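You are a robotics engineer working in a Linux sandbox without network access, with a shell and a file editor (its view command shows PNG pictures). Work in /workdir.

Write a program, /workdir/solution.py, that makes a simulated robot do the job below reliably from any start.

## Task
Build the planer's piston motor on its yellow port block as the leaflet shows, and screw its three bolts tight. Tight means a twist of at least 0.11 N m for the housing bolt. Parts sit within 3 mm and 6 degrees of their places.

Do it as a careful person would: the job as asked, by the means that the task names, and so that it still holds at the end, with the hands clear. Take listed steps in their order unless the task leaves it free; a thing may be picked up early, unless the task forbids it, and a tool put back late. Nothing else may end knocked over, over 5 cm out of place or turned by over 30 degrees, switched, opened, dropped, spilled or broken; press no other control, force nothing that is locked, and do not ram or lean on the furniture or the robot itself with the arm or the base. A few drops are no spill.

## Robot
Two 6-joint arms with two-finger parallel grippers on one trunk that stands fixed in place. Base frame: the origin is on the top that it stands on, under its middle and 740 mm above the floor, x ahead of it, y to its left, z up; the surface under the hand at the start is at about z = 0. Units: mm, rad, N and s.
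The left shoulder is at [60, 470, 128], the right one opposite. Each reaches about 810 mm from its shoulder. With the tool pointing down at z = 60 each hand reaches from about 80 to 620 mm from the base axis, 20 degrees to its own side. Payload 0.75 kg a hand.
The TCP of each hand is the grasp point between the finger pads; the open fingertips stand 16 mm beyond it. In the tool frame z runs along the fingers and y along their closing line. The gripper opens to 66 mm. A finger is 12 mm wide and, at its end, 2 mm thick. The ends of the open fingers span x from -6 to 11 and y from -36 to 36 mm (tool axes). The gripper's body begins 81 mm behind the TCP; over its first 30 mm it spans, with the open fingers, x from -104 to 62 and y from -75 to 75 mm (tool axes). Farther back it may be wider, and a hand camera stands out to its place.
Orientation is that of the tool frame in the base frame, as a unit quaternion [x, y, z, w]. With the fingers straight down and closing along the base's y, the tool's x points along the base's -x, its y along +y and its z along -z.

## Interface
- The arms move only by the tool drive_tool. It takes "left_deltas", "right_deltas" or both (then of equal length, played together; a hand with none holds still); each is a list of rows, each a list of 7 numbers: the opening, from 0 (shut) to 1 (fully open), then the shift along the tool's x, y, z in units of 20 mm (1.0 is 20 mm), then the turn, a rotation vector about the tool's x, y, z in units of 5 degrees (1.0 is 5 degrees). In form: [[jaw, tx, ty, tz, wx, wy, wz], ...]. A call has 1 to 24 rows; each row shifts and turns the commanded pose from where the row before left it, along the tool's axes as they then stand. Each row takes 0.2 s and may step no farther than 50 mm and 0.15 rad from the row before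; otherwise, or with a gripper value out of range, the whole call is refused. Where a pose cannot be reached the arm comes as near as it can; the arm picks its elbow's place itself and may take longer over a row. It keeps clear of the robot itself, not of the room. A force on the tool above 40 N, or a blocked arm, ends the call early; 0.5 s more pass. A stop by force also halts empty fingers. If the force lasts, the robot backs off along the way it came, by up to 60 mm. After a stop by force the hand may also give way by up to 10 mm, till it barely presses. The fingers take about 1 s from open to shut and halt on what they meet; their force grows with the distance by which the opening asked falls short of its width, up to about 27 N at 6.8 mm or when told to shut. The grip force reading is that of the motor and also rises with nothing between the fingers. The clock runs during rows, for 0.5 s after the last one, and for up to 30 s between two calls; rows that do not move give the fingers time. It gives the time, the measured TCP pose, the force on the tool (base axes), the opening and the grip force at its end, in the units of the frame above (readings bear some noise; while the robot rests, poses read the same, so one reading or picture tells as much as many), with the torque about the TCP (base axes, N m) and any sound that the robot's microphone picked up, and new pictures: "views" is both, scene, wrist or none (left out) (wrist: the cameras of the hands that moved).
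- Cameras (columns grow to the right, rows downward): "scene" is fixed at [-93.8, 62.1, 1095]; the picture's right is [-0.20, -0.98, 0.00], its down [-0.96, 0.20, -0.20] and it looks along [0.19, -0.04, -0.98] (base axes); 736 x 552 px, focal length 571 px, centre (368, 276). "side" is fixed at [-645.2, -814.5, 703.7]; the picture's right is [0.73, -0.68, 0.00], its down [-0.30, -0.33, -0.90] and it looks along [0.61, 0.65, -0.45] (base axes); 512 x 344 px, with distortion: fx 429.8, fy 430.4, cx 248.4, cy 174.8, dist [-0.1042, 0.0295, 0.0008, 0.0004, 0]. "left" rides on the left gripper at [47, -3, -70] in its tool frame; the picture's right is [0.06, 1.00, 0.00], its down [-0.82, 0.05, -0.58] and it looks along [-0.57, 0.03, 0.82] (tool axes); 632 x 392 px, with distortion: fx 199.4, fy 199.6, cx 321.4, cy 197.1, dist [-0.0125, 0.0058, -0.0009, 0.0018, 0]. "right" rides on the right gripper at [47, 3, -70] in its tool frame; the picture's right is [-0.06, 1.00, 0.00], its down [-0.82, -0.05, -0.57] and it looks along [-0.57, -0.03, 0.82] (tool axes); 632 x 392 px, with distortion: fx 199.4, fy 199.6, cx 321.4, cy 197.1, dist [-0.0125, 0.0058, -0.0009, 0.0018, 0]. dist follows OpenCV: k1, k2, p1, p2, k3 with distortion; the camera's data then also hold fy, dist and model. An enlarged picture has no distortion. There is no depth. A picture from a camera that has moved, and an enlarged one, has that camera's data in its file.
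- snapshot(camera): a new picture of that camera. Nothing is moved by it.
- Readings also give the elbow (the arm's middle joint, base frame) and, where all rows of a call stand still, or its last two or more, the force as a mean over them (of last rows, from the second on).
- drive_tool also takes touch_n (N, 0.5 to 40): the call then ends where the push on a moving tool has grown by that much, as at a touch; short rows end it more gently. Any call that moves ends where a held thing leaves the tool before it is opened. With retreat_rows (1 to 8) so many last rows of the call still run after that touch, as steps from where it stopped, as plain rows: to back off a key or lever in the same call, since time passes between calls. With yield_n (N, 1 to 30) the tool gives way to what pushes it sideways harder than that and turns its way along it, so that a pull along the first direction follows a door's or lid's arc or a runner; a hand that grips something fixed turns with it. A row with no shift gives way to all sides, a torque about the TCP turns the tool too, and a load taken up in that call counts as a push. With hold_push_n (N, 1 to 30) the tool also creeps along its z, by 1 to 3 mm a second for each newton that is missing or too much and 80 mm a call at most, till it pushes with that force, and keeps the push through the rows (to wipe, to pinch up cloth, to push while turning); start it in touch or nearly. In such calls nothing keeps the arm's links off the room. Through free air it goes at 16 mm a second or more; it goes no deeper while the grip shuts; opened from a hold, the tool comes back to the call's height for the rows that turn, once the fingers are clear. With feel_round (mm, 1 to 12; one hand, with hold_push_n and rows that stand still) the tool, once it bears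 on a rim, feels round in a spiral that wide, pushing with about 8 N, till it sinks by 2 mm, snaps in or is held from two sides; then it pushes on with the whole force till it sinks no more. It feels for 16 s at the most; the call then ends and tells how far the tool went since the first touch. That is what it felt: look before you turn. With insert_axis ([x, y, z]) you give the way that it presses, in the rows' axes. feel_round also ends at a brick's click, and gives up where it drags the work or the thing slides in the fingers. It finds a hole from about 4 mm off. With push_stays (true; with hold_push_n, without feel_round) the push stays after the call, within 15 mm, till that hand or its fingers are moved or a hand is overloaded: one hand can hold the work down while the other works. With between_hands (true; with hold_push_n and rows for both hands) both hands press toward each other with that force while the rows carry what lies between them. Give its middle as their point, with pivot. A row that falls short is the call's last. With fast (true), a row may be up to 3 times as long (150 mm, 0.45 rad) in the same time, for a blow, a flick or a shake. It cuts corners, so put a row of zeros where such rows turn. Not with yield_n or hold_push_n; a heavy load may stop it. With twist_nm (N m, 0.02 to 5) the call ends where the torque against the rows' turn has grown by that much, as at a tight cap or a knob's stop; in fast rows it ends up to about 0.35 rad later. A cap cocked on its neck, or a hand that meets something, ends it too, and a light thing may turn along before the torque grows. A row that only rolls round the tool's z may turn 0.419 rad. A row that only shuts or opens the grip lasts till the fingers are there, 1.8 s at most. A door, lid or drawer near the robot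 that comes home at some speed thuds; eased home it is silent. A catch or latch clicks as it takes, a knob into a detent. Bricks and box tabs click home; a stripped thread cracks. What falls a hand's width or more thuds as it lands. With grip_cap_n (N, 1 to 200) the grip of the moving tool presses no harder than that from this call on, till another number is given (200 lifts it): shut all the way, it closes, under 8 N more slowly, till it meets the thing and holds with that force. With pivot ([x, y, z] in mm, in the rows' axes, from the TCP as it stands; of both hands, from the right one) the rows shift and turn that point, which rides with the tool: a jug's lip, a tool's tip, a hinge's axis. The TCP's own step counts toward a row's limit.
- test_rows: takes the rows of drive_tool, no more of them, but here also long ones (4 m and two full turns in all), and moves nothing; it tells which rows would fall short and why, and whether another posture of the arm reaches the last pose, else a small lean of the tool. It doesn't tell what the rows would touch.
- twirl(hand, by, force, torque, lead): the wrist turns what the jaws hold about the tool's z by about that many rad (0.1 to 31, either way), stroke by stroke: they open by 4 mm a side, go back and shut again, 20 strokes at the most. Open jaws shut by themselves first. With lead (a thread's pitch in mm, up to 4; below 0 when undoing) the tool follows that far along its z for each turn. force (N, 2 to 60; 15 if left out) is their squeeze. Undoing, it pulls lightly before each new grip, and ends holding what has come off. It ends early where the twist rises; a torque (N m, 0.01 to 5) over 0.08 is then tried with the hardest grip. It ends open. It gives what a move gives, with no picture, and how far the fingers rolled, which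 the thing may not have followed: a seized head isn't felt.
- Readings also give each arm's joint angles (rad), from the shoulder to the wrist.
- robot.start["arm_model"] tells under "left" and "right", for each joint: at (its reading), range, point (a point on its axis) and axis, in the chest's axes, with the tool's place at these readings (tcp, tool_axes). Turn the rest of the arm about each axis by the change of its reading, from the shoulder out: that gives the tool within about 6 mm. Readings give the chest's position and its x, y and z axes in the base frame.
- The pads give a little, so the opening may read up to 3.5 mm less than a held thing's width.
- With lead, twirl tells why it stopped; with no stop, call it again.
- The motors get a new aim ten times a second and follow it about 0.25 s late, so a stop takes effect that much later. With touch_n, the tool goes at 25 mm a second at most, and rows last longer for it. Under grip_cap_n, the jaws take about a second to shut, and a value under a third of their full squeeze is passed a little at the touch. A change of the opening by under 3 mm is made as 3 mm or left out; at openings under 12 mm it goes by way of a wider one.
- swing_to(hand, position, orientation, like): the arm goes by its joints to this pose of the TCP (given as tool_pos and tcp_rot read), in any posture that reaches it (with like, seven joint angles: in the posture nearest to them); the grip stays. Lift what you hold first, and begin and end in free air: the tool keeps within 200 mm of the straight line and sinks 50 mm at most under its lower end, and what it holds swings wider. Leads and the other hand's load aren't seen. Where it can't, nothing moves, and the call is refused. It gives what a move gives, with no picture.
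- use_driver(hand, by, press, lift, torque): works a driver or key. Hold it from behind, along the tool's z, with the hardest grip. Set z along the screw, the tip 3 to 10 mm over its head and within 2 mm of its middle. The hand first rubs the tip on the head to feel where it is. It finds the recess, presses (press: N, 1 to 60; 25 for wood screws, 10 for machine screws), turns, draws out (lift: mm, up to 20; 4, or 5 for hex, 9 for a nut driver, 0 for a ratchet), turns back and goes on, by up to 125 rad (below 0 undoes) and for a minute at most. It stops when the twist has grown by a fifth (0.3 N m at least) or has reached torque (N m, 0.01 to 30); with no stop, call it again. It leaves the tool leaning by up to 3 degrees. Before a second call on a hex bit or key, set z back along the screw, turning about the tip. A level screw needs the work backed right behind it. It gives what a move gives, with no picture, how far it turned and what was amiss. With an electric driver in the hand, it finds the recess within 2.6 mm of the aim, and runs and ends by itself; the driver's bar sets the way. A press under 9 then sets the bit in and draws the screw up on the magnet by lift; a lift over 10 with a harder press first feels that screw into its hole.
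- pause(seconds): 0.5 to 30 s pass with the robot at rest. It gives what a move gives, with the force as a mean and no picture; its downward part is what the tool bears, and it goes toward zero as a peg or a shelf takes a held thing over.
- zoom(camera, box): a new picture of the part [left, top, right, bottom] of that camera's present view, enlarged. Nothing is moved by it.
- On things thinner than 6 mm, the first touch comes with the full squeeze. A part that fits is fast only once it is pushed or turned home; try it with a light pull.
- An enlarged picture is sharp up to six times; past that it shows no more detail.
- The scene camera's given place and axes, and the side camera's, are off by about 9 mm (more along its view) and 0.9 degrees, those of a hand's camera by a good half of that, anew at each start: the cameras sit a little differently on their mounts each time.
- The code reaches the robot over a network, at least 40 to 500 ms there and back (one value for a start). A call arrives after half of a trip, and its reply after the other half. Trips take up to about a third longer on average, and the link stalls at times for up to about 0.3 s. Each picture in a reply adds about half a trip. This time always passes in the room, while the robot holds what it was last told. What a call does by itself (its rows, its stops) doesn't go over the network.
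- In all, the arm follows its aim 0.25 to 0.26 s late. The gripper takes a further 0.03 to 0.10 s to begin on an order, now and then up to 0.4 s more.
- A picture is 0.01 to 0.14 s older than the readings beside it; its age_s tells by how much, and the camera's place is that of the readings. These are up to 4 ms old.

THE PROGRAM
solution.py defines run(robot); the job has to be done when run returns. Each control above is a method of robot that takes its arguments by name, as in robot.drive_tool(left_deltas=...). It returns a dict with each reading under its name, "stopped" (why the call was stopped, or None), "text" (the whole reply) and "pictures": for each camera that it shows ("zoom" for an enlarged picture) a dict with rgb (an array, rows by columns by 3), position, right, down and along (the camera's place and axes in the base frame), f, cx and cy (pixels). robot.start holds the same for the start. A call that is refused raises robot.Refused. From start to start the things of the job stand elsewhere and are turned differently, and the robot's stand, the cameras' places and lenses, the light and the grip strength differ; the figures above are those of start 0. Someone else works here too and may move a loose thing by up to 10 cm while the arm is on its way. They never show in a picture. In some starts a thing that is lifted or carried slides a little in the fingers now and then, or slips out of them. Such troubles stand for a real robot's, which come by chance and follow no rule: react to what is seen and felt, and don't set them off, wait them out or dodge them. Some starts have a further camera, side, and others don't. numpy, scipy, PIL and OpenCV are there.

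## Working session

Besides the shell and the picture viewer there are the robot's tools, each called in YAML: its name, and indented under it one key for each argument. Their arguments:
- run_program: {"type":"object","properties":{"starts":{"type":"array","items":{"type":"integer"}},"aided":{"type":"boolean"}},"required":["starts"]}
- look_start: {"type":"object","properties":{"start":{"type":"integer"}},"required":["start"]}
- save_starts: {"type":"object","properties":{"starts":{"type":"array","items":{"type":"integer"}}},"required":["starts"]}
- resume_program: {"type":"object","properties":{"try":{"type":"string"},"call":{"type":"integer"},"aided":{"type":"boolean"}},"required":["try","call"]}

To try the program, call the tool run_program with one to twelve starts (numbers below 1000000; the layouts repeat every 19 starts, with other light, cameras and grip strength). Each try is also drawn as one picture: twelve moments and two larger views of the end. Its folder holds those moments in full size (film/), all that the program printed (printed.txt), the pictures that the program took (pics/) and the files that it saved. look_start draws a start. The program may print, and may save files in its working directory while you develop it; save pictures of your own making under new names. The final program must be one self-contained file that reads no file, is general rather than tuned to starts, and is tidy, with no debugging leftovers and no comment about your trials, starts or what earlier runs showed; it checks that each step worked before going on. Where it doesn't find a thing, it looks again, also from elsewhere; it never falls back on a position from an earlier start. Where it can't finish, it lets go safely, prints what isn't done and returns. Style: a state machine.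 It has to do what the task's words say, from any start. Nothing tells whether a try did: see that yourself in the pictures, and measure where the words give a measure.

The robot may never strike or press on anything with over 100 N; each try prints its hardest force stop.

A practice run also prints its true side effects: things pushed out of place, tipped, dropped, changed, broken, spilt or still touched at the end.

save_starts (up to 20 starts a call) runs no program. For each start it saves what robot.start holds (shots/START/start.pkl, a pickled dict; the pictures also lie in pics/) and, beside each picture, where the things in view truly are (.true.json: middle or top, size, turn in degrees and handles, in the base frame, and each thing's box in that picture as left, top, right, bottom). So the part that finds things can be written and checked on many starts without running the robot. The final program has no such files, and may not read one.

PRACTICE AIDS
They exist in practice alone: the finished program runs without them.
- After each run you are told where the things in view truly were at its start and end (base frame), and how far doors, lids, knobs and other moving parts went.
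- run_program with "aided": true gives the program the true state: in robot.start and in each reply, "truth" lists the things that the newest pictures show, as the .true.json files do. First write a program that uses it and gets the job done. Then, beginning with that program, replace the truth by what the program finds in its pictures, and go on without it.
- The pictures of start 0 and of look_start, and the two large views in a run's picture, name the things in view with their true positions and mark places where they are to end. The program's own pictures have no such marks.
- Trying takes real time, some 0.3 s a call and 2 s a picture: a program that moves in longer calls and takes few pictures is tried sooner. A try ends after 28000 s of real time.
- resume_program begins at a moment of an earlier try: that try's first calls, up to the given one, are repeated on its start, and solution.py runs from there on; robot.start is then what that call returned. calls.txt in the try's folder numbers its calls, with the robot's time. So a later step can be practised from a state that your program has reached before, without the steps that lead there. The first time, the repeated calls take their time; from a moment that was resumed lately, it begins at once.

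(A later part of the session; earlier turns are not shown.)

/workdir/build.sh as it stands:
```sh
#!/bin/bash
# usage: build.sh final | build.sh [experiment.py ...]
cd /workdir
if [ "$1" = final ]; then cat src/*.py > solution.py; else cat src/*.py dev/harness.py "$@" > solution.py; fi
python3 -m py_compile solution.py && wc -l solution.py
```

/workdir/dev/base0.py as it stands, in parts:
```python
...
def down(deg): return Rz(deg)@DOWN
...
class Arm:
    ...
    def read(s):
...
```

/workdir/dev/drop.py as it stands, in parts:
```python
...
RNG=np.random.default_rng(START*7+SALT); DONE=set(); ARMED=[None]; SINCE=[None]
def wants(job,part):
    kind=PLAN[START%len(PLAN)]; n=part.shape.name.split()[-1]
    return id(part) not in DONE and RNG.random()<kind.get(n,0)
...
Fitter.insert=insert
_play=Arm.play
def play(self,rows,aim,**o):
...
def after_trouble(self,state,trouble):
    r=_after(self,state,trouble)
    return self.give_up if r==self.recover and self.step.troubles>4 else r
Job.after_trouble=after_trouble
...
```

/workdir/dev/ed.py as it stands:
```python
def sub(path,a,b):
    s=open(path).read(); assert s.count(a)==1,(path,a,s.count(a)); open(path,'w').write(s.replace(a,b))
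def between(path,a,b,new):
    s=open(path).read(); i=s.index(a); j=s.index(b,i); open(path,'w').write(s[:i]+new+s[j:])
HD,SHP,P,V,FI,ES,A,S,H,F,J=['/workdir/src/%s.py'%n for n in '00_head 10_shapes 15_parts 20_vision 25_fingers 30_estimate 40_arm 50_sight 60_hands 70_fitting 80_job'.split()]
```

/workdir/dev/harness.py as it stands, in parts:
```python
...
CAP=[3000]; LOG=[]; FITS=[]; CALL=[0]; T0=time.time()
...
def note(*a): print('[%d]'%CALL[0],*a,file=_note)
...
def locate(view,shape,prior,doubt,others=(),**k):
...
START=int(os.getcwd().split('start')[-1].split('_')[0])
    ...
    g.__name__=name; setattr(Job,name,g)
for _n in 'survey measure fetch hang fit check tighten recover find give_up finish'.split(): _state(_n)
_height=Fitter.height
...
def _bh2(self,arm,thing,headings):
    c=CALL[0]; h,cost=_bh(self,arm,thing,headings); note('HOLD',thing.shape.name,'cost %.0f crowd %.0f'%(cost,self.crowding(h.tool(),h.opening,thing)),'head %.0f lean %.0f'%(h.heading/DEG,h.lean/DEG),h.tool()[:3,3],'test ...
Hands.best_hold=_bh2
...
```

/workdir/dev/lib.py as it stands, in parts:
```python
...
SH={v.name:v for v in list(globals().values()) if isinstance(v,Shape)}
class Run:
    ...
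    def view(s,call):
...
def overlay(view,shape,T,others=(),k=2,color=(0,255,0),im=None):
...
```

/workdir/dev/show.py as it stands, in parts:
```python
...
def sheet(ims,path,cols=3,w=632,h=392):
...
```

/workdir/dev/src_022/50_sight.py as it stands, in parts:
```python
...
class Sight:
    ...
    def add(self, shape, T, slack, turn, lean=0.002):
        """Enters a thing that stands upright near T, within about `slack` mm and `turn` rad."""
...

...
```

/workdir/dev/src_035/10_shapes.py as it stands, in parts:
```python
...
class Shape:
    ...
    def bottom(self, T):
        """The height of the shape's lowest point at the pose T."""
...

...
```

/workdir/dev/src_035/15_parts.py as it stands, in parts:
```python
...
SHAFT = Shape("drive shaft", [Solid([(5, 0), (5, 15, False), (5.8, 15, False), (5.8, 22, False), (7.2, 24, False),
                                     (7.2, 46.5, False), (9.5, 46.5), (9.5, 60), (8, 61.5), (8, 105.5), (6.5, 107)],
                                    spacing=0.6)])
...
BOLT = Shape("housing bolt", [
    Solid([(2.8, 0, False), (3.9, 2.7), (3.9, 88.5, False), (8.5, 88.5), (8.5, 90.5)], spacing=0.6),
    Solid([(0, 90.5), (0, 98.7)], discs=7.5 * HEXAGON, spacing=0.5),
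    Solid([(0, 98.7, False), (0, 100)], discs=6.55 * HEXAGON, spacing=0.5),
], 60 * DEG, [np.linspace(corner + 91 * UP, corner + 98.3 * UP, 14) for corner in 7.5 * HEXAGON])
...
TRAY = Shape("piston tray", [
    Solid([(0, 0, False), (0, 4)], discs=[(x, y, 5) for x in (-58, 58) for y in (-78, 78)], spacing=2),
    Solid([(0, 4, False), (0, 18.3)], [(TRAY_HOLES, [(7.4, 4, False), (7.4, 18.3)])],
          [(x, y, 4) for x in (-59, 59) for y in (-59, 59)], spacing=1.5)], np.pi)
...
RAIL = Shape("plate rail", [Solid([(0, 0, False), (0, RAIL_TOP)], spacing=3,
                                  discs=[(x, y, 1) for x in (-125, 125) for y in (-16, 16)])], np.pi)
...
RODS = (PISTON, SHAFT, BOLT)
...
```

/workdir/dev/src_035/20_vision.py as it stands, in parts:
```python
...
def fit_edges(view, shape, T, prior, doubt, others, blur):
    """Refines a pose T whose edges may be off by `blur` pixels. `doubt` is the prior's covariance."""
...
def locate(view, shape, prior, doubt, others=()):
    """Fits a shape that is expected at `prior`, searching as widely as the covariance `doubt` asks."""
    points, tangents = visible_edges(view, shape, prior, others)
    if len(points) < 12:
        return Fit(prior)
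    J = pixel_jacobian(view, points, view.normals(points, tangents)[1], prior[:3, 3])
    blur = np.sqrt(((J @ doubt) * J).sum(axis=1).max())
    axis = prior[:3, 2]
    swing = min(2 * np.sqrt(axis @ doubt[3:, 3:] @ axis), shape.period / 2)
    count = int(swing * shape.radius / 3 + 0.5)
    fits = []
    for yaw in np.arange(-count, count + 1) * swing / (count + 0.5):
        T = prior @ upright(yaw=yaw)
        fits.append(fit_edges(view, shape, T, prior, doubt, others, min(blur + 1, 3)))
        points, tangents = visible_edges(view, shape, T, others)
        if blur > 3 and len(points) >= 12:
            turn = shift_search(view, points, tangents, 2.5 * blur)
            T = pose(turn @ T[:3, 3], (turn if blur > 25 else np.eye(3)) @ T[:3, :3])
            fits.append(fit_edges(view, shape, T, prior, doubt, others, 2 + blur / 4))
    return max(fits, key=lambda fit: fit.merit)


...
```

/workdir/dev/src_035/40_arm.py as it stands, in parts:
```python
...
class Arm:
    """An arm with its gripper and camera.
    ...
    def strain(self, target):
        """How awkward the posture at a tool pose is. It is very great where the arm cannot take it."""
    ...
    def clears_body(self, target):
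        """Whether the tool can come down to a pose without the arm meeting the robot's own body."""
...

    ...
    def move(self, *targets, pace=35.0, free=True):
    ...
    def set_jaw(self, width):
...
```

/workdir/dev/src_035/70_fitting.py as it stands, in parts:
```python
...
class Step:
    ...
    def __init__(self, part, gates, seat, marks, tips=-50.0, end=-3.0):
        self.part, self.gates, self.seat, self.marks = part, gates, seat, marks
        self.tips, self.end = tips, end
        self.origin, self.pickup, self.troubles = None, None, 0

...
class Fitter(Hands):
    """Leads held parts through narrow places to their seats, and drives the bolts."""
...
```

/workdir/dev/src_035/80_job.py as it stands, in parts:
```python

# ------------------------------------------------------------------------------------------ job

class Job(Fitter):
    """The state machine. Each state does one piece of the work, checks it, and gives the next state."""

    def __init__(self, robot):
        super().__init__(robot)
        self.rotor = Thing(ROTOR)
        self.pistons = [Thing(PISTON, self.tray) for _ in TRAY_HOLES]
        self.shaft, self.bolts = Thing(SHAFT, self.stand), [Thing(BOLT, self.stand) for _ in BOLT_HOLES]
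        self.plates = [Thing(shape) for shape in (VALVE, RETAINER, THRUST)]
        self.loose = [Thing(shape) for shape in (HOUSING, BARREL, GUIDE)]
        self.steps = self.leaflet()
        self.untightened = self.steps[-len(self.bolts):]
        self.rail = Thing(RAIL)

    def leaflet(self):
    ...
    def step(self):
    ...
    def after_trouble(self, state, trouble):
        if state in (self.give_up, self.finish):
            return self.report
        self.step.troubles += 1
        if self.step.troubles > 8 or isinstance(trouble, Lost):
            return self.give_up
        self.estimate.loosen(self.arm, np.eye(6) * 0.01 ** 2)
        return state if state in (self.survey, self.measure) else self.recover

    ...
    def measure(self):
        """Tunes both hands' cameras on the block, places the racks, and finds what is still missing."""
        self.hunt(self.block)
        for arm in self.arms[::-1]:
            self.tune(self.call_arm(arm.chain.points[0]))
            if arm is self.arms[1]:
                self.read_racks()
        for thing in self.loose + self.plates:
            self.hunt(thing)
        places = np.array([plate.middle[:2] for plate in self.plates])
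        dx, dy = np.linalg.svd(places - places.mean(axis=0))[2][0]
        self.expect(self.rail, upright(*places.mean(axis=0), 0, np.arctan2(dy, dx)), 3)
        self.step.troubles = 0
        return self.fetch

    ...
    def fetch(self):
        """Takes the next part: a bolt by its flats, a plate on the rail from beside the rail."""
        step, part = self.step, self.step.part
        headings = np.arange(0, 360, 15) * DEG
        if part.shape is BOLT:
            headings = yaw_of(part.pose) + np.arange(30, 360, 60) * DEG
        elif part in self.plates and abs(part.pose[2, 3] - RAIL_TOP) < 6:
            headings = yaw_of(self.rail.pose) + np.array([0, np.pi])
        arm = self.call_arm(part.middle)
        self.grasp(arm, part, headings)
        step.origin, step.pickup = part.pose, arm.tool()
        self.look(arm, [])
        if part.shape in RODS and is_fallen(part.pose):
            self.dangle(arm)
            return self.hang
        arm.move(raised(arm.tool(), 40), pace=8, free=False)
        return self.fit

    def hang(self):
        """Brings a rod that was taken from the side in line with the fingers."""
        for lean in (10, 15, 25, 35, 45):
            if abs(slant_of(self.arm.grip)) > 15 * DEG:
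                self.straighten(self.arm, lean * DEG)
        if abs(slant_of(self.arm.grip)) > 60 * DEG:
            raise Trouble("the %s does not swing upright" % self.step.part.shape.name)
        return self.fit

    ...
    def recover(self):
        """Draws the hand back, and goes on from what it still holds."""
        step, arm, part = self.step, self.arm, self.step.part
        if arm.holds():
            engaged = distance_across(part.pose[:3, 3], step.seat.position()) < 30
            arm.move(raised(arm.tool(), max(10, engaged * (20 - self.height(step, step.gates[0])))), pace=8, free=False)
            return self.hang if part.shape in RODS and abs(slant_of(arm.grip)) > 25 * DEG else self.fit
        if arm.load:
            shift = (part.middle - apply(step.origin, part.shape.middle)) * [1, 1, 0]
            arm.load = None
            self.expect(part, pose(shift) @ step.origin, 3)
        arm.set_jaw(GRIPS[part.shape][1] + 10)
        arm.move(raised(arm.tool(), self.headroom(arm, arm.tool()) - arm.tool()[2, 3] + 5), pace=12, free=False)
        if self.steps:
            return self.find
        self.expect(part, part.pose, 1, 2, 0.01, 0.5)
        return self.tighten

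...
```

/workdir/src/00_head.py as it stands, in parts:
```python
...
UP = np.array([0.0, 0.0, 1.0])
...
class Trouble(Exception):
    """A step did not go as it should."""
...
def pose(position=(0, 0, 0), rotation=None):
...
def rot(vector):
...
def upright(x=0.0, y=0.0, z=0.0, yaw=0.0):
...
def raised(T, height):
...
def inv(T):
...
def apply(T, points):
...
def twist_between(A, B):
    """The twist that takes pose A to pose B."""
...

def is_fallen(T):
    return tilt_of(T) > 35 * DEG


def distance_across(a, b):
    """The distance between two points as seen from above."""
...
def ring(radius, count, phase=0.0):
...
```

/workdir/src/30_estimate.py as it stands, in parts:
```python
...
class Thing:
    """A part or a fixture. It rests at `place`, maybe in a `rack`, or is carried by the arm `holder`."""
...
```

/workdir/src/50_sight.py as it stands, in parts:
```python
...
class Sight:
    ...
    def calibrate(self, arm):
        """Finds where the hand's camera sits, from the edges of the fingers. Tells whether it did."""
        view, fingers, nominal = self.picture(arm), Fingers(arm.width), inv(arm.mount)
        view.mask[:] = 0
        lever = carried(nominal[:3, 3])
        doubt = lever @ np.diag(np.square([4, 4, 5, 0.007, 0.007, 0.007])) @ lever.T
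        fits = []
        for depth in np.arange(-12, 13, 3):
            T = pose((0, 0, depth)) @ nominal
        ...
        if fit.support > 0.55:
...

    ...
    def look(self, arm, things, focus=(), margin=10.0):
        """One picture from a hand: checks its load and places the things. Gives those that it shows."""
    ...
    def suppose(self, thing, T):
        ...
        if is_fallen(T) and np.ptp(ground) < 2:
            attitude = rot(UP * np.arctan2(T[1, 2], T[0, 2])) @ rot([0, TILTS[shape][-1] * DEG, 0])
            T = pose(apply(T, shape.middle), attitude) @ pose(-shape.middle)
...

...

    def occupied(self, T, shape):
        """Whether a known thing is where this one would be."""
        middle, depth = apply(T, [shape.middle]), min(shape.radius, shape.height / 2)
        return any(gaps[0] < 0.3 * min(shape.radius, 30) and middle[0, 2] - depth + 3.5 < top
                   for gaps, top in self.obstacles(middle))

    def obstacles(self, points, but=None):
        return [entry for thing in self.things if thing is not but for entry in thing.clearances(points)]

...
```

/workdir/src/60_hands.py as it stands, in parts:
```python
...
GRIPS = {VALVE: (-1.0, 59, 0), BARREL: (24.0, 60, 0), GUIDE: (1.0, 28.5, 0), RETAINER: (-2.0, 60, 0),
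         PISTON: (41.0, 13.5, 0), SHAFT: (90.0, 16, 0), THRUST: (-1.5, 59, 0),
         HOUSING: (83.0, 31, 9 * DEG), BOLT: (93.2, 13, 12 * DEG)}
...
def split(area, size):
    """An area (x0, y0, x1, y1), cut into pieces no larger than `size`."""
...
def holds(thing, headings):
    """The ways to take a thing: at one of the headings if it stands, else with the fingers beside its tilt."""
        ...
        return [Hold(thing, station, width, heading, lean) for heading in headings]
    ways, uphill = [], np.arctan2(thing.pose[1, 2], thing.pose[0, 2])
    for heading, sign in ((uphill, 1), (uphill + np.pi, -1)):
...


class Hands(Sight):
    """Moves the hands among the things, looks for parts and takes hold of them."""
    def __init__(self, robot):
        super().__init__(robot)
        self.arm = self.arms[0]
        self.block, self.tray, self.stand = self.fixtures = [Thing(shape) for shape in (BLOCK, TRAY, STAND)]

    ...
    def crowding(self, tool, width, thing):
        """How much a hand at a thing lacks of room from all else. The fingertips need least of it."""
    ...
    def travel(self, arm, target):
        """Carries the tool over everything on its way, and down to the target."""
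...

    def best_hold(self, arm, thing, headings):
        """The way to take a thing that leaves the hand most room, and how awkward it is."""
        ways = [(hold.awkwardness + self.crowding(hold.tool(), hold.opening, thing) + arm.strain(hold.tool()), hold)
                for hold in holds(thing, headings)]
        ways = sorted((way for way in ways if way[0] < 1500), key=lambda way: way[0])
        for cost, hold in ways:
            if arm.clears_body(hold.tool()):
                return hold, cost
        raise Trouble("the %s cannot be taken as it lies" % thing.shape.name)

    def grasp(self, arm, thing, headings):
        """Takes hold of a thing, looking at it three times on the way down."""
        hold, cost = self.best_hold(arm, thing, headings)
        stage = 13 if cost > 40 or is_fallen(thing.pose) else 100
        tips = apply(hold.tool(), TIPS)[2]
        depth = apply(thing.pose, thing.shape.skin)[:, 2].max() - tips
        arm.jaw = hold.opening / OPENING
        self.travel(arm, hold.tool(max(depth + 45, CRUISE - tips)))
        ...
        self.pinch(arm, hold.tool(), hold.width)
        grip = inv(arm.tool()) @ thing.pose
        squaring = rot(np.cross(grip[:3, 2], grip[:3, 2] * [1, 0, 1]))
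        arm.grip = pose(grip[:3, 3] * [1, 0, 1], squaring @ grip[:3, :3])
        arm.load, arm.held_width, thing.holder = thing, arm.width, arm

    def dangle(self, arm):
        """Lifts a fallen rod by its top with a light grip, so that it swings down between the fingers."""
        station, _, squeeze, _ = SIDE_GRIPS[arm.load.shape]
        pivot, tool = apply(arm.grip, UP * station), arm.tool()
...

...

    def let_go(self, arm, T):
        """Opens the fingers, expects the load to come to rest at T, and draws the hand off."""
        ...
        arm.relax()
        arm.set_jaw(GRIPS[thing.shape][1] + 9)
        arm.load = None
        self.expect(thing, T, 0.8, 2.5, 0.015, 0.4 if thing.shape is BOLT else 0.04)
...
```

```bash
cd /workdir/dev && python3 - <<'E'
from ed import *
sub(HD,'''def is_fallen(T):''','''def azimuth_of(T):
    """The direction in which a tilted pose's z leans."""
    return np.arctan2(T[1, 2], T[0, 2])


def is_fallen(T):''')
sub(H,"np.arctan2(thing.pose[1, 2], thing.pose[0, 2])","azimuth_of(thing.pose)")
sub(S,"np.arctan2(T[1, 2], T[0, 2])","azimuth_of(T)")
sub(H,'''        self.arm = self.arms[0]
''','''        self.arm, self.misses = self.arms[0], []
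''')
between(H,'    def best_hold','        stage = 13 if','''    def best_hold(self, arm, thing, headings):
        """The way to take a thing that leaves the hand most room and has not failed yet, and how awkward it is."""
        def cost(hold):
            tool = hold.tool()
            repeats = sum(np.abs(twist_between(miss, tool) / [5, 5, 3, 0.1, 0.1, 0.1]).max() < 1 for miss in self.misses)
            return hold.awkwardness + self.crowding(tool, hold.opening, thing) + arm.strain(tool) + 70 * repeats
        ways = sorted(((hold, cost(hold)) for hold in holds(thing, headings)), key=lambda way: way[1])
        ways = [way for way in ways if way[1] < 700]
        if not ways:
            raise Trouble("the %s cannot be taken as it lies" % thing.shape.name)
        return next((way for way in ways[:30] if arm.clears_body(way[0].tool())), ways[0])

    def grasp(self, arm, thing, headings):
        """Takes hold of a thing, looking at it three times on the way down. Gives the hold."""
        hold, cost = self.best_hold(arm, thing, headings)
        self.misses.append(hold.tool())
''')
between(H,'        grip = inv(arm.tool()) @ thing.pose','    def dangle','''        grip = inv(arm.tool()) @ thing.pose
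        grip[:3, :3] = rot(np.cross(grip[:3, 2], grip[:3, 2] * [1, 0, 1])) @ grip[:3, :3]
        grip[1, 3] -= apply(grip, UP * hold.station)[1]
        arm.grip, arm.load, arm.held_width, thing.holder = grip, thing, arm.width, arm
        self.misses.pop()
        return hold

''')
sub(H,'''        arm.set_jaw(GRIPS[thing.shape][1] + 9)
''','''        arm.set_jaw(arm.width + 10)
''')
sub(H,'''    def let_go(self''','''    def lay_down(self, arm, clearings):
        """Lays the held rod on the handiest of some level places, where it misses the tray's rows of holes."""
        rod = arm.load
        T = upright(yaw=-azimuth_of(rod.pose)) @ pose(-rod.middle) @ rod.pose
        tools = [clearing @ upright(yaw=yaw) @ pose((0, 23, -rod.shape.bottom(T))) @ T @ inv(arm.grip)
                 for clearing in clearings for yaw in np.arange(4) * np.pi / 2]
        tool = min(tools, key=lambda tool: self.crowding(tool, arm.width + 10, rod) + arm.strain(tool)
                   + 0.1 * distance_across(tool[:3, 3], arm.chain.points[0]))
        self.travel(arm, raised(tool, 20))
        self.look(arm, [self.tray], [self.tray])
        arm.move(tool, pace=4, free=False)
        self.let_go(arm, tool @ arm.grip)

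    def let_go(self''')
sub(J,'''        self.rail = Thing(RAIL)
''','''        self.rail, self.clearings = Thing(RAIL), []
''')
sub(J,'''        self.step.troubles = 0
        return self.fetch''','''        self.clearings = [raised(self.tray.pose, TRAY.height), self.loose[1].pose]
        self.step.troubles = 0
        return self.fetch''')
between(J,'        self.grasp(arm, part, headings)','    def hang','''        step.hold = self.grasp(arm, part, headings)
        step.origin, step.pickup = part.pose, arm.tool()
        self.look(arm, [])
        if part.shape in RODS and is_fallen(part.pose) and not step.hold.makeshift:
            self.dangle(arm)
            return self.hang
        arm.move(raised(arm.tool(), 40), pace=8, free=False)
        return self.shift if step.hold.makeshift else self.fit

    def shift(self):
        """Moves a fallen rod to where it can be taken by its top."""
        self.lay_down(self.arm, self.clearings)
        self.step.troubles += 1
        return self.find if self.step.troubles <= PATIENCE else self.give_up

''')
sub(J,"self.step.troubles > 8","self.step.troubles > PATIENCE")
sub(J,'''------ job

''','''------ job

PATIENCE = 10


''')
sub(J,'''            return self.hang if part.shape in RODS and abs''','''            if step.hold.makeshift:
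                return self.shift
            return self.hang if part.shape in RODS and abs''')
sub(J,'''        arm.set_jaw(GRIPS[part.shape][1] + 10)
''','''        if arm.jaw == 0:
            arm.set_jaw(max(arm.width, GRIPS[part.shape][1]) + 10)
''')
sub(F,"self.origin, self.pickup, self.troubles = None, None, 0","self.hold, self.origin, self.pickup, self.troubles = None, None, None, 0")
between(S,'    def occupied','    def obstacles','''    def occupied(self, T, shape):
        """Whether a known thing is where this one would be."""
        middle, size = apply(T, [shape.middle]), 4 if shape is BOLT else min(shape.radius, 30)
        return any(gaps[0] < 0.3 * size and middle[0, 2] - min(size, shape.height / 2) + 3.5 < top
                   for gaps, top in self.obstacles(middle))

''')
between(V,'    fits = []\n    for yaw in np.arange(-count','        fits.append(fit_edges(view, shape, T, prior, doubt, others, min(blur','''    seeds = [prior @ upright(yaw=yaw) for yaw in np.arange(-count, count + 1) * swing / (count + 0.5)]
    lean = np.sqrt(np.linalg.eigvalsh(prior[:3, :2].T @ doubt[3:, 3:] @ prior[:3, :2])[0])
    if lean * shape.height > 8:
        seeds += [prior @ pose(rotation=rot([x, y, 0])) for x, y in np.r_[ring(0.7 * lean, 6), ring(1.4 * lean, 10)]]
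    fits = []
    for T in seeds:
''')
E
sed -i "s/for _n in 'survey measure fetch hang/for _n in 'survey measure fetch shift hang/" harness.py
sed -i "s/note('HOLD',thing.shape.name,/note('HOLD',thing.shape.name,'%.0f\/%.0f\/%.1f'%(h.station,h.width,h.past),/" harness.py
cat > h7.py <<'E'
from lib import *
r=Run('037_start1'); ims=[]
for c in (788,792):
    f=[f for f in r.fits if f['call']==c][0]; v=r.view(c); oth=[(SH[n],T) for n,T in f['others']]; t=time.time()
    g=locate(v,SHAFT,f['prior'],f['doubt'],oth); print(g.support,g.merit,g.count,twist_between(f['prior'],g.T),time.time()-t); ims.append(('',overlay(v,SHAFT,g.T,oth,1)))
sheet(ims,'/workdir/pics/c1.png',2,632,392)
E
python3 h7.py
```

```text
0.5415541890142511 0.522651112099196 493 [ 2.37  4.17  2.02 -0.16  0.03 -0.11] 1.612708330154419
0.4905755163044887 0.47436013001307253 514 [ 4.63 -0.33  0.63 -0.08  0.11  0.07] 1.5330901145935059
```

```bash
cd /workdir && python3 - <<'E'
s=open('dev/drop.py').read()
i=s.index('def wants'); j=s.index('_play=Arm.play')
s=s[:i]+'''COUNT={}
_insert=Fitter.insert
def insert(self,step):
    n=step.part.shape.name.split()[-1]; last=sum(o.part.shape is step.part.shape for o in self.steps)==1; arm=self.arm
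    if last and COUNT.get(n,0)<PLAN[START%len(PLAN)].get(n,0):
        COUNT[n]=COUNT.get(n,0)+1; step.troubles=0
        if RNG.random()<0.4:
            self.travel(arm,raised(self.first,RNG.uniform(45,75)))
            d=ring(RNG.uniform(5,30),1,RNG.uniform(0,6.28))[0]; arm.move(pose((*d,0))@arm.tool(),free=False)
            arm.set_jaw(arm.held_width+10); arm.set_jaw(0); note('DROPPED',step.part.shape.name,'row lift',arm.tool()[:3,3]); raise Trouble('rehearsed drop')
        ARMED[0]=step.part
    _insert(self,step)
Fitter.insert=insert
_grasp=Hands.grasp
def grasp(self,arm,thing,h):
    r=_grasp(self,arm,thing,h)
    if id(thing) not in DONE: DONE.add(id(thing)); self.first=arm.tool()
    return r
Hands.grasp=grasp
'''+s[j:]
s=s.replace("self.step.troubles>4","self.step.troubles>6")
open('dev/drop2.py','w').write(s)
open('dev/p3.py','w').write('''SALT=5; NOTIGHT=True; CAP[0]=4200
PLAN=[dict(piston=8,stop='shaft'),dict(piston=2,shaft=4,stop='plate'),dict(bolt=5,stop='none')]
''')
E
./build.sh dev/p3.py dev/drop2.py
```

```text
2187 solution.py
```

run_program:
  starts: [0,1,2,3,4,5]
  aided: true

```text
start 0: the program ran to its end; ended at 1742 s after 884 calls; force stops 0; side effects: none; picture: runs/040_start0/film.png
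truly, at the start (base frame, mm): valve plate middle [75.0, 145.0, 16.0], turned -70.0 degrees; cylinder barrel middle [175.0, 179.0, 24.0], turned -86.0 degrees; ball guide middle [295.0, 129.0, 7.0], turned -108.0 degrees; piston retainer middle [75.0, 235.0, 15.0], turned -90.0 degrees; motor piston middle [59.0, -169.0, 29.0], turned -90.0 degrees; motor piston middle [59.0, -215.0, 29.0], turned -90.0 degrees; motor piston middle [59.0, -261.0, 29.0], turned -90.0 degrees; motor piston middle [105.0, -169.0, 29.0], turned -90.0 degrees; motor piston middle [105.0, -215.0, 29.0], turned -90.0 degrees; motor piston middle [105.0, -261.0, 29.0], turned -90.0 degrees; motor piston middle [151.0, -169.0, 29.0], turned -90.0 degrees; motor piston middle [151.0, -215.0, 29.0], turned -90.0 degrees; motor piston middle [151.0, -261.0, 29.0], turned -90.0 degrees; drive shaft middle [250.0, -166.0, 58.0], turned -90.0 degrees; thrust plate middle [75.0, 325.0, 16.0], turned -90.0 degrees; motor housing middle [210.0, 320.0, 49.0], turned -80.0 degrees
truly, at the end (base frame, mm): valve plate middle [210.0, 0.0, 51.0], turned -90.0 degrees; cylinder barrel middle [210.0, 0.0, 77.0], turned -86.0 degrees; ball guide middle [210.0, 0.0, 100.0], turned -87.0 degrees; piston retainer middle [210.0, 0.0, 103.0], turned -86.0 degrees; motor piston middle [212.0, 21.0, 85.0], turned -107.0 degrees; motor piston middle [225.0, 14.0, 85.0], turned -101.0 degrees; motor piston middle [232.0, 1.0, 85.0], turned -97.0 degrees; motor piston middle [190.0, -9.0, 85.0], turned -74.0 degrees; motor piston middle [189.0, 5.0, 85.0], turned -95.0 degrees; motor piston middle [198.0, 17.0, 85.0], turned -87.0 degrees; motor piston middle [52.0, -15.0, 6.0], turned -31.0 degrees; motor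 piston middle [215.0, -22.0, 85.0], turned -87.0 degrees; motor piston middle [201.0, -20.0, 85.0], turned -59.0 degrees; drive shaft middle [210.0, 0.0, 108.0], turned -84.0 degrees; thrust plate middle [210.0, 0.0, 112.0], turned -71.0 degrees; motor housing middle [218.0, 0.0, 93.0], turned -90.0 degrees
Trouble: rehearsed drop
Trouble: rehearsed drop
Trouble: dev: search cut
Bolts not tight: 3
calls 884 wall 2473 cpu 255

start 1: the program ran to its end; ended at 1482 s after 834 calls; force stops 0; side effects: none; picture: runs/040_start1/film.png
truly, at the start (base frame, mm): valve plate middle [75.0, 145.0, 16.0], turned -70.0 degrees; cylinder barrel middle [180.0, 167.0, 24.0], turned -102.0 degrees; ball guide middle [262.0, 170.0, 7.0], turned -65.0 degrees; piston retainer middle [75.0, 235.0, 15.0], turned -90.0 degrees; motor piston middle [59.0, -169.0, 29.0], turned -90.0 degrees; motor piston middle [59.0, -215.0, 29.0], turned -90.0 degrees; motor piston middle [59.0, -261.0, 29.0], turned -90.0 degrees; motor piston middle [105.0, -169.0, 29.0], turned -90.0 degrees; motor piston middle [105.0, -215.0, 29.0], turned -90.0 degrees; motor piston middle [105.0, -261.0, 29.0], turned -90.0 degrees; motor piston middle [151.0, -169.0, 29.0], turned -90.0 degrees; motor piston middle [151.0, -215.0, 29.0], turned -90.0 degrees; motor piston middle [151.0, -261.0, 29.0], turned -90.0 degrees; drive shaft middle [250.0, -166.0, 58.0], turned -90.0 degrees; thrust plate middle [75.0, 325.0, 16.0], turned -90.0 degrees; motor housing middle [226.0, 285.0, 49.0], turned -89.0 degrees
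truly, at the end (base frame, mm): cylinder barrel middle [210.0, 0.0, 77.0], turned -90.0 degrees; ball guide middle [210.0, 0.0, 100.0], turned -90.0 degrees; piston retainer middle [210.0, 0.0, 103.0], turned -90.0 degrees; motor piston middle [214.0, 20.0, 85.0], turned -110.0 degrees; motor piston middle [227.0, 13.0, 85.0], turned -80.0 degrees; motor piston middle [232.0, -1.0, 85.0], turned -108.0 degrees; motor piston middle [190.0, -8.0, 85.0], turned -93.0 degrees; motor piston middle [190.0, 7.0, 85.0], turned -100.0 degrees; motor piston middle [200.0, 18.0, 85.0], turned -95.0 degrees; motor piston middle [226.0, -14.0, 85.0], turned 76.0 degrees; motor piston middle [214.0, -21.0, 85.0], turned -95.0 degrees; motor piston middle [199.0, -19.0, 85.0], turned -77.0 degrees; drive shaft middle [263.0, -188.0, 66.0], turned -82.0 degrees; thrust plate middle [75.0, 325.0, 16.0], turned -90.0 degrees; motor housing middle [226.0, 285.0, 49.0], turned -89.0 degrees; housing bolt middle [248.0, -214.0, 54.0], turned -87.0 degrees
Trouble: rehearsed drop
Trouble: rehearsed drop
Trouble: stopped in row 7 (right hand): the held thing left the tool; the commanded pose is now the measured one
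Trouble: rehearsed drop
Trouble: rehearsed drop
Trouble: dev: search cut
Not fitted: drive shaft, thrust plate, motor housing, housing bolt, housing bolt, housing bolt
Bolts not tight: 3
calls 834 wall 1846 cpu 286

start 2: the program ran to its end; ended at 459 s after 221 calls; force stops 0; side effects: none; picture: runs/040_start2/film.png
truly, at the start (base frame, mm): valve plate middle [75.0, 145.0, 16.0], turned -70.0 degrees; cylinder barrel middle [161.0, 146.0, 24.0], turned -96.0 degrees; ball guide middle [236.0, 163.0, 7.0], turned -112.0 degrees; piston retainer middle [75.0, 235.0, 15.0], turned -90.0 degrees; motor piston middle [59.0, -169.0, 29.0], turned -90.0 degrees; motor piston middle [59.0, -215.0, 29.0], turned -90.0 degrees; motor piston middle [59.0, -261.0, 29.0], turned -90.0 degrees; motor piston middle [105.0, -169.0, 29.0], turned -90.0 degrees; motor piston middle [105.0, -215.0, 29.0], turned -90.0 degrees; motor piston middle [105.0, -261.0, 29.0], turned -90.0 degrees; motor piston middle [151.0, -169.0, 29.0], turned -90.0 degrees; motor piston middle [151.0, -215.0, 29.0], turned -90.0 degrees; motor piston middle [151.0, -261.0, 29.0], turned -90.0 degrees; drive shaft middle [250.0, -166.0, 58.0], turned -90.0 degrees; thrust plate middle [75.0, 325.0, 16.0], turned -90.0 degrees; motor housing middle [286.0, 265.0, 49.0], turned -102.0 degrees
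truly, at the end (base frame, mm): valve plate middle [210.0, 0.0, 51.0], turned -90.0 degrees; cylinder barrel middle [210.0, 0.0, 77.0], turned -90.0 degrees; ball guide middle [210.0, 0.0, 100.0], turned -124.0 degrees; piston retainer middle [210.0, 0.0, 103.0], turned -90.0 degrees; motor piston middle [59.0, -169.0, 29.0], turned -90.0 degrees; motor piston middle [59.0, -215.0, 29.0], turned -90.0 degrees; motor piston middle [59.0, -261.0, 29.0], turned -90.0 degrees; motor piston middle [105.0, -169.0, 29.0], turned -90.0 degrees; motor piston middle [105.0, -215.0, 29.0], turned -90.0 degrees; motor piston middle [105.0, -261.0, 29.0], turned -90.0 degrees; motor piston middle [151.0, -169.0, 29.0], turned -90.0 degrees; motor piston middle [151.0, -215.0, 29.0], turned -90.0 degrees; motor piston middle [151.0, -261.0, 29.0], turned -90.0 degrees; drive shaft middle [250.0, -166.0, 58.0], turned -90.0 degrees; thrust plate middle [75.0, 325.0, 16.0], turned -90.0 degrees; motor housing middle [286.0, 265.0, 49.0], turned -102.0 degrees
Trouble: stopped in row 6 (left hand): the held thing left the tool; the commanded pose is now the measured one
Trouble: dev: search cut
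Not fitted: piston retainer, piston, piston, piston, piston, piston, piston, piston, piston, piston, drive shaft, thrust plate, motor housing, housing bolt, housing bolt, housing bolt
Bolts not tight: 3
calls 221 wall 649 cpu 169

start 3: the program ran to its end; ended at 2333 s after 1112 calls; force stops 0; side effects: none; picture: runs/040_start3/film.png
truly, at the start (base frame, mm): valve plate middle [75.0, 145.0, 16.0], turned -70.0 degrees; cylinder barrel middle [174.0, 146.0, 24.0], turned -76.0 degrees; ball guide middle [307.0, 158.0, 7.0], turned -117.0 degrees; piston retainer middle [75.0, 235.0, 15.0], turned -90.0 degrees; motor piston middle [59.0, -169.0, 29.0], turned -90.0 degrees; motor piston middle [59.0, -215.0, 29.0], turned -90.0 degrees; motor piston middle [59.0, -261.0, 29.0], turned -90.0 degrees; motor piston middle [105.0, -169.0, 29.0], turned -90.0 degrees; motor piston middle [105.0, -215.0, 29.0], turned -90.0 degrees; motor piston middle [105.0, -261.0, 29.0], turned -90.0 degrees; motor piston middle [151.0, -169.0, 29.0], turned -90.0 degrees; motor piston middle [151.0, -215.0, 29.0], turned -90.0 degrees; motor piston middle [151.0, -261.0, 29.0], turned -90.0 degrees; drive shaft middle [250.0, -166.0, 58.0], turned -90.0 degrees; thrust plate middle [75.0, 325.0, 16.0], turned -90.0 degrees; motor housing middle [290.0, 276.0, 49.0], turned -80.0 degrees
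truly, at the end (base frame, mm): valve plate middle [210.0, 0.0, 51.0], turned -88.0 degrees; cylinder barrel middle [210.0, 0.0, 77.0], turned -35.0 degrees; ball guide middle [210.0, 0.0, 100.0], turned -64.0 degrees; piston retainer middle [210.0, 0.0, 103.0], turned -34.0 degrees; motor piston middle [195.0, 15.0, 85.0], turned -55.0 degrees; motor piston middle [208.0, 21.0, 85.0], turned -51.0 degrees; motor piston middle [222.0, 17.0, 85.0], turned -47.0 degrees; motor piston middle [205.0, -21.0, 85.0], turned -48.0 degrees; motor piston middle [22.0, -61.0, 6.0], turned 157.0 degrees; drive shaft middle [210.0, 0.0, 108.0], turned -73.0 degrees; thrust plate middle [210.0, -1.0, 112.0], turned -80.0 degrees; motor housing middle [218.0, 0.0, 93.0], turned -89.0 degrees; housing bolt middle [257.0, 0.0, 92.0], turned -29.0 degrees; housing bolt middle [186.0, 41.0, 92.0], turned -34.0 degrees; housing bolt middle [187.0, -41.0, 92.0], turned -27.0 degrees; hydraulic oil bottle middle [565.0, 510.0, 109.0], turned -78.0 degrees
Trouble: rehearsed drop
Trouble: rehearsed drop
Trouble: rehearsed drop
Trouble: the fingers missed
Trouble: the fingers missed
Trouble: the fingers missed
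Trouble: the fingers missed
Trouble: the fingers missed
Trouble: the fingers missed
Bolts not tight: 3
calls 1112 wall 2687 cpu 246

start 4: the program ran to its end; ended at 2003 s after 1050 calls; force stops 0; side effects: none; picture: runs/040_start4/film.png
truly, at the start (base frame, mm): valve plate middle [75.0, 145.0, 16.0], turned -70.0 degrees; cylinder barrel middle [165.0, 177.0, 24.0], turned -84.0 degrees; ball guide middle [237.0, 138.0, 7.0], turned -82.0 degrees; piston retainer middle [75.0, 235.0, 15.0], turned -90.0 degrees; motor piston middle [59.0, -169.0, 29.0], turned -90.0 degrees; motor piston middle [59.0, -215.0, 29.0], turned -90.0 degrees; motor piston middle [59.0, -261.0, 29.0], turned -90.0 degrees; motor piston middle [105.0, -169.0, 29.0], turned -90.0 degrees; motor piston middle [105.0, -215.0, 29.0], turned -90.0 degrees; motor piston middle [105.0, -261.0, 29.0], turned -90.0 degrees; motor piston middle [151.0, -169.0, 29.0], turned -90.0 degrees; motor piston middle [151.0, -215.0, 29.0], turned -90.0 degrees; motor piston middle [151.0, -261.0, 29.0], turned -90.0 degrees; drive shaft middle [250.0, -166.0, 58.0], turned -90.0 degrees; thrust plate middle [75.0, 325.0, 16.0], turned -90.0 degrees; motor housing middle [255.0, 313.0, 49.0], turned -98.0 degrees
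truly, at the end (base frame, mm): valve plate middle [210.0, 0.0, 51.0], turned -90.0 degrees; cylinder barrel middle [210.0, 0.0, 77.0], turned -90.0 degrees; ball guide middle [210.0, 0.0, 100.0], turned -90.0 degrees; piston retainer middle [210.0, 0.0, 103.0], turned -90.0 degrees; motor piston middle [214.0, 21.0, 85.0], turned -104.0 degrees; motor piston middle [226.0, 14.0, 85.0], turned -79.0 degrees; motor piston middle [232.0, 0.0, 85.0], turned -109.0 degrees; motor piston middle [190.0, -8.0, 85.0], turned -92.0 degrees; motor piston middle [189.0, 7.0, 85.0], turned -96.0 degrees; motor piston middle [199.0, 18.0, 85.0], turned -135.0 degrees; motor piston middle [227.0, -14.0, 85.0], turned -140.0 degrees; motor piston middle [214.0, -21.0, 85.0], turned -136.0 degrees; motor piston middle [199.0, -19.0, 85.0], turned -42.0 degrees; drive shaft middle [112.0, -293.0, 21.0], turned 6.0 degrees; thrust plate middle [75.0, 325.0, 16.0], turned -90.0 degrees; motor housing middle [255.0, 313.0, 49.0], turned -98.0 degrees
Trouble: rehearsed drop
Trouble: rehearsed drop
Trouble: rehearsed drop
Trouble: rehearsed drop
Trouble: rehearsed drop
Trouble: dev: search cut
Not fitted: drive shaft, thrust plate, motor housing, housing bolt, housing bolt, housing bolt
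Bolts not tight: 3
calls 1050 wall 2396 cpu 382

start 5: the program ran to its end; ended at 1956 s after 989 calls; force stops 1, the hardest at 40 N; side effects: none; picture: runs/040_start5/film.png
truly, at the start (base frame, mm): valve plate middle [75.0, 145.0, 16.0], turned -70.0 degrees; cylinder barrel middle [192.0, 155.0, 24.0], turned -79.0 degrees; ball guide middle [280.0, 202.0, 7.0], turned -82.0 degrees; piston retainer middle [75.0, 235.0, 15.0], turned -90.0 degrees; motor piston middle [59.0, -169.0, 29.0], turned -90.0 degrees; motor piston middle [59.0, -215.0, 29.0], turned -90.0 degrees; motor piston middle [59.0, -261.0, 29.0], turned -90.0 degrees; motor piston middle [105.0, -169.0, 29.0], turned -90.0 degrees; motor piston middle [105.0, -215.0, 29.0], turned -90.0 degrees; motor piston middle [105.0, -261.0, 29.0], turned -90.0 degrees; motor piston middle [151.0, -169.0, 29.0], turned -90.0 degrees; motor piston middle [151.0, -215.0, 29.0], turned -90.0 degrees; motor piston middle [151.0, -261.0, 29.0], turned -90.0 degrees; drive shaft middle [250.0, -166.0, 58.0], turned -90.0 degrees; thrust plate middle [75.0, 325.0, 16.0], turned -90.0 degrees; motor housing middle [301.0, 310.0, 49.0], turned -55.0 degrees
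truly, at the end (base frame, mm): valve plate middle [210.0, 0.0, 51.0], turned -91.0 degrees; cylinder barrel middle [210.0, 0.0, 77.0], turned -91.0 degrees; ball guide middle [210.0, 1.0, 100.0], turned -9.0 degrees; piston retainer middle [210.0, 0.0, 103.0], turned -91.0 degrees; motor piston middle [199.0, -18.0, 85.0], turned -110.0 degrees; motor piston middle [213.0, -21.0, 85.0], turned -114.0 degrees; motor piston middle [226.0, -14.0, 85.0], turned -141.0 degrees; motor piston middle [200.0, 19.0, 85.0], turned -95.0 degrees; motor piston middle [190.0, 8.0, 85.0], turned -125.0 degrees; motor piston middle [190.0, -7.0, 85.0], turned -81.0 degrees; motor piston middle [232.0, -1.0, 85.0], turned -102.0 degrees; motor piston middle [227.0, 14.0, 85.0], turned -88.0 degrees; motor piston middle [214.0, 21.0, 85.0], turned -90.0 degrees; drive shaft middle [210.0, 0.0, 108.0], turned -91.0 degrees; thrust plate middle [210.0, 1.0, 112.0], turned -69.0 degrees; motor housing middle [217.0, -5.0, 93.0], turned -124.0 degrees
Trouble: stopped in row 1 (right hand): the force on the tool passed its limit at 40 N (the readings are from after the stop); the commanded pose is now the measured one
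Trouble: dev: search cut
Trouble: the housing bolt is held up
Trouble: rehearsed drop
Trouble: rehearsed drop
Trouble: rehearsed drop
Trouble: dev: search cut
Bolts not tight: 1
calls 989 wall 2667 cpu 452
```

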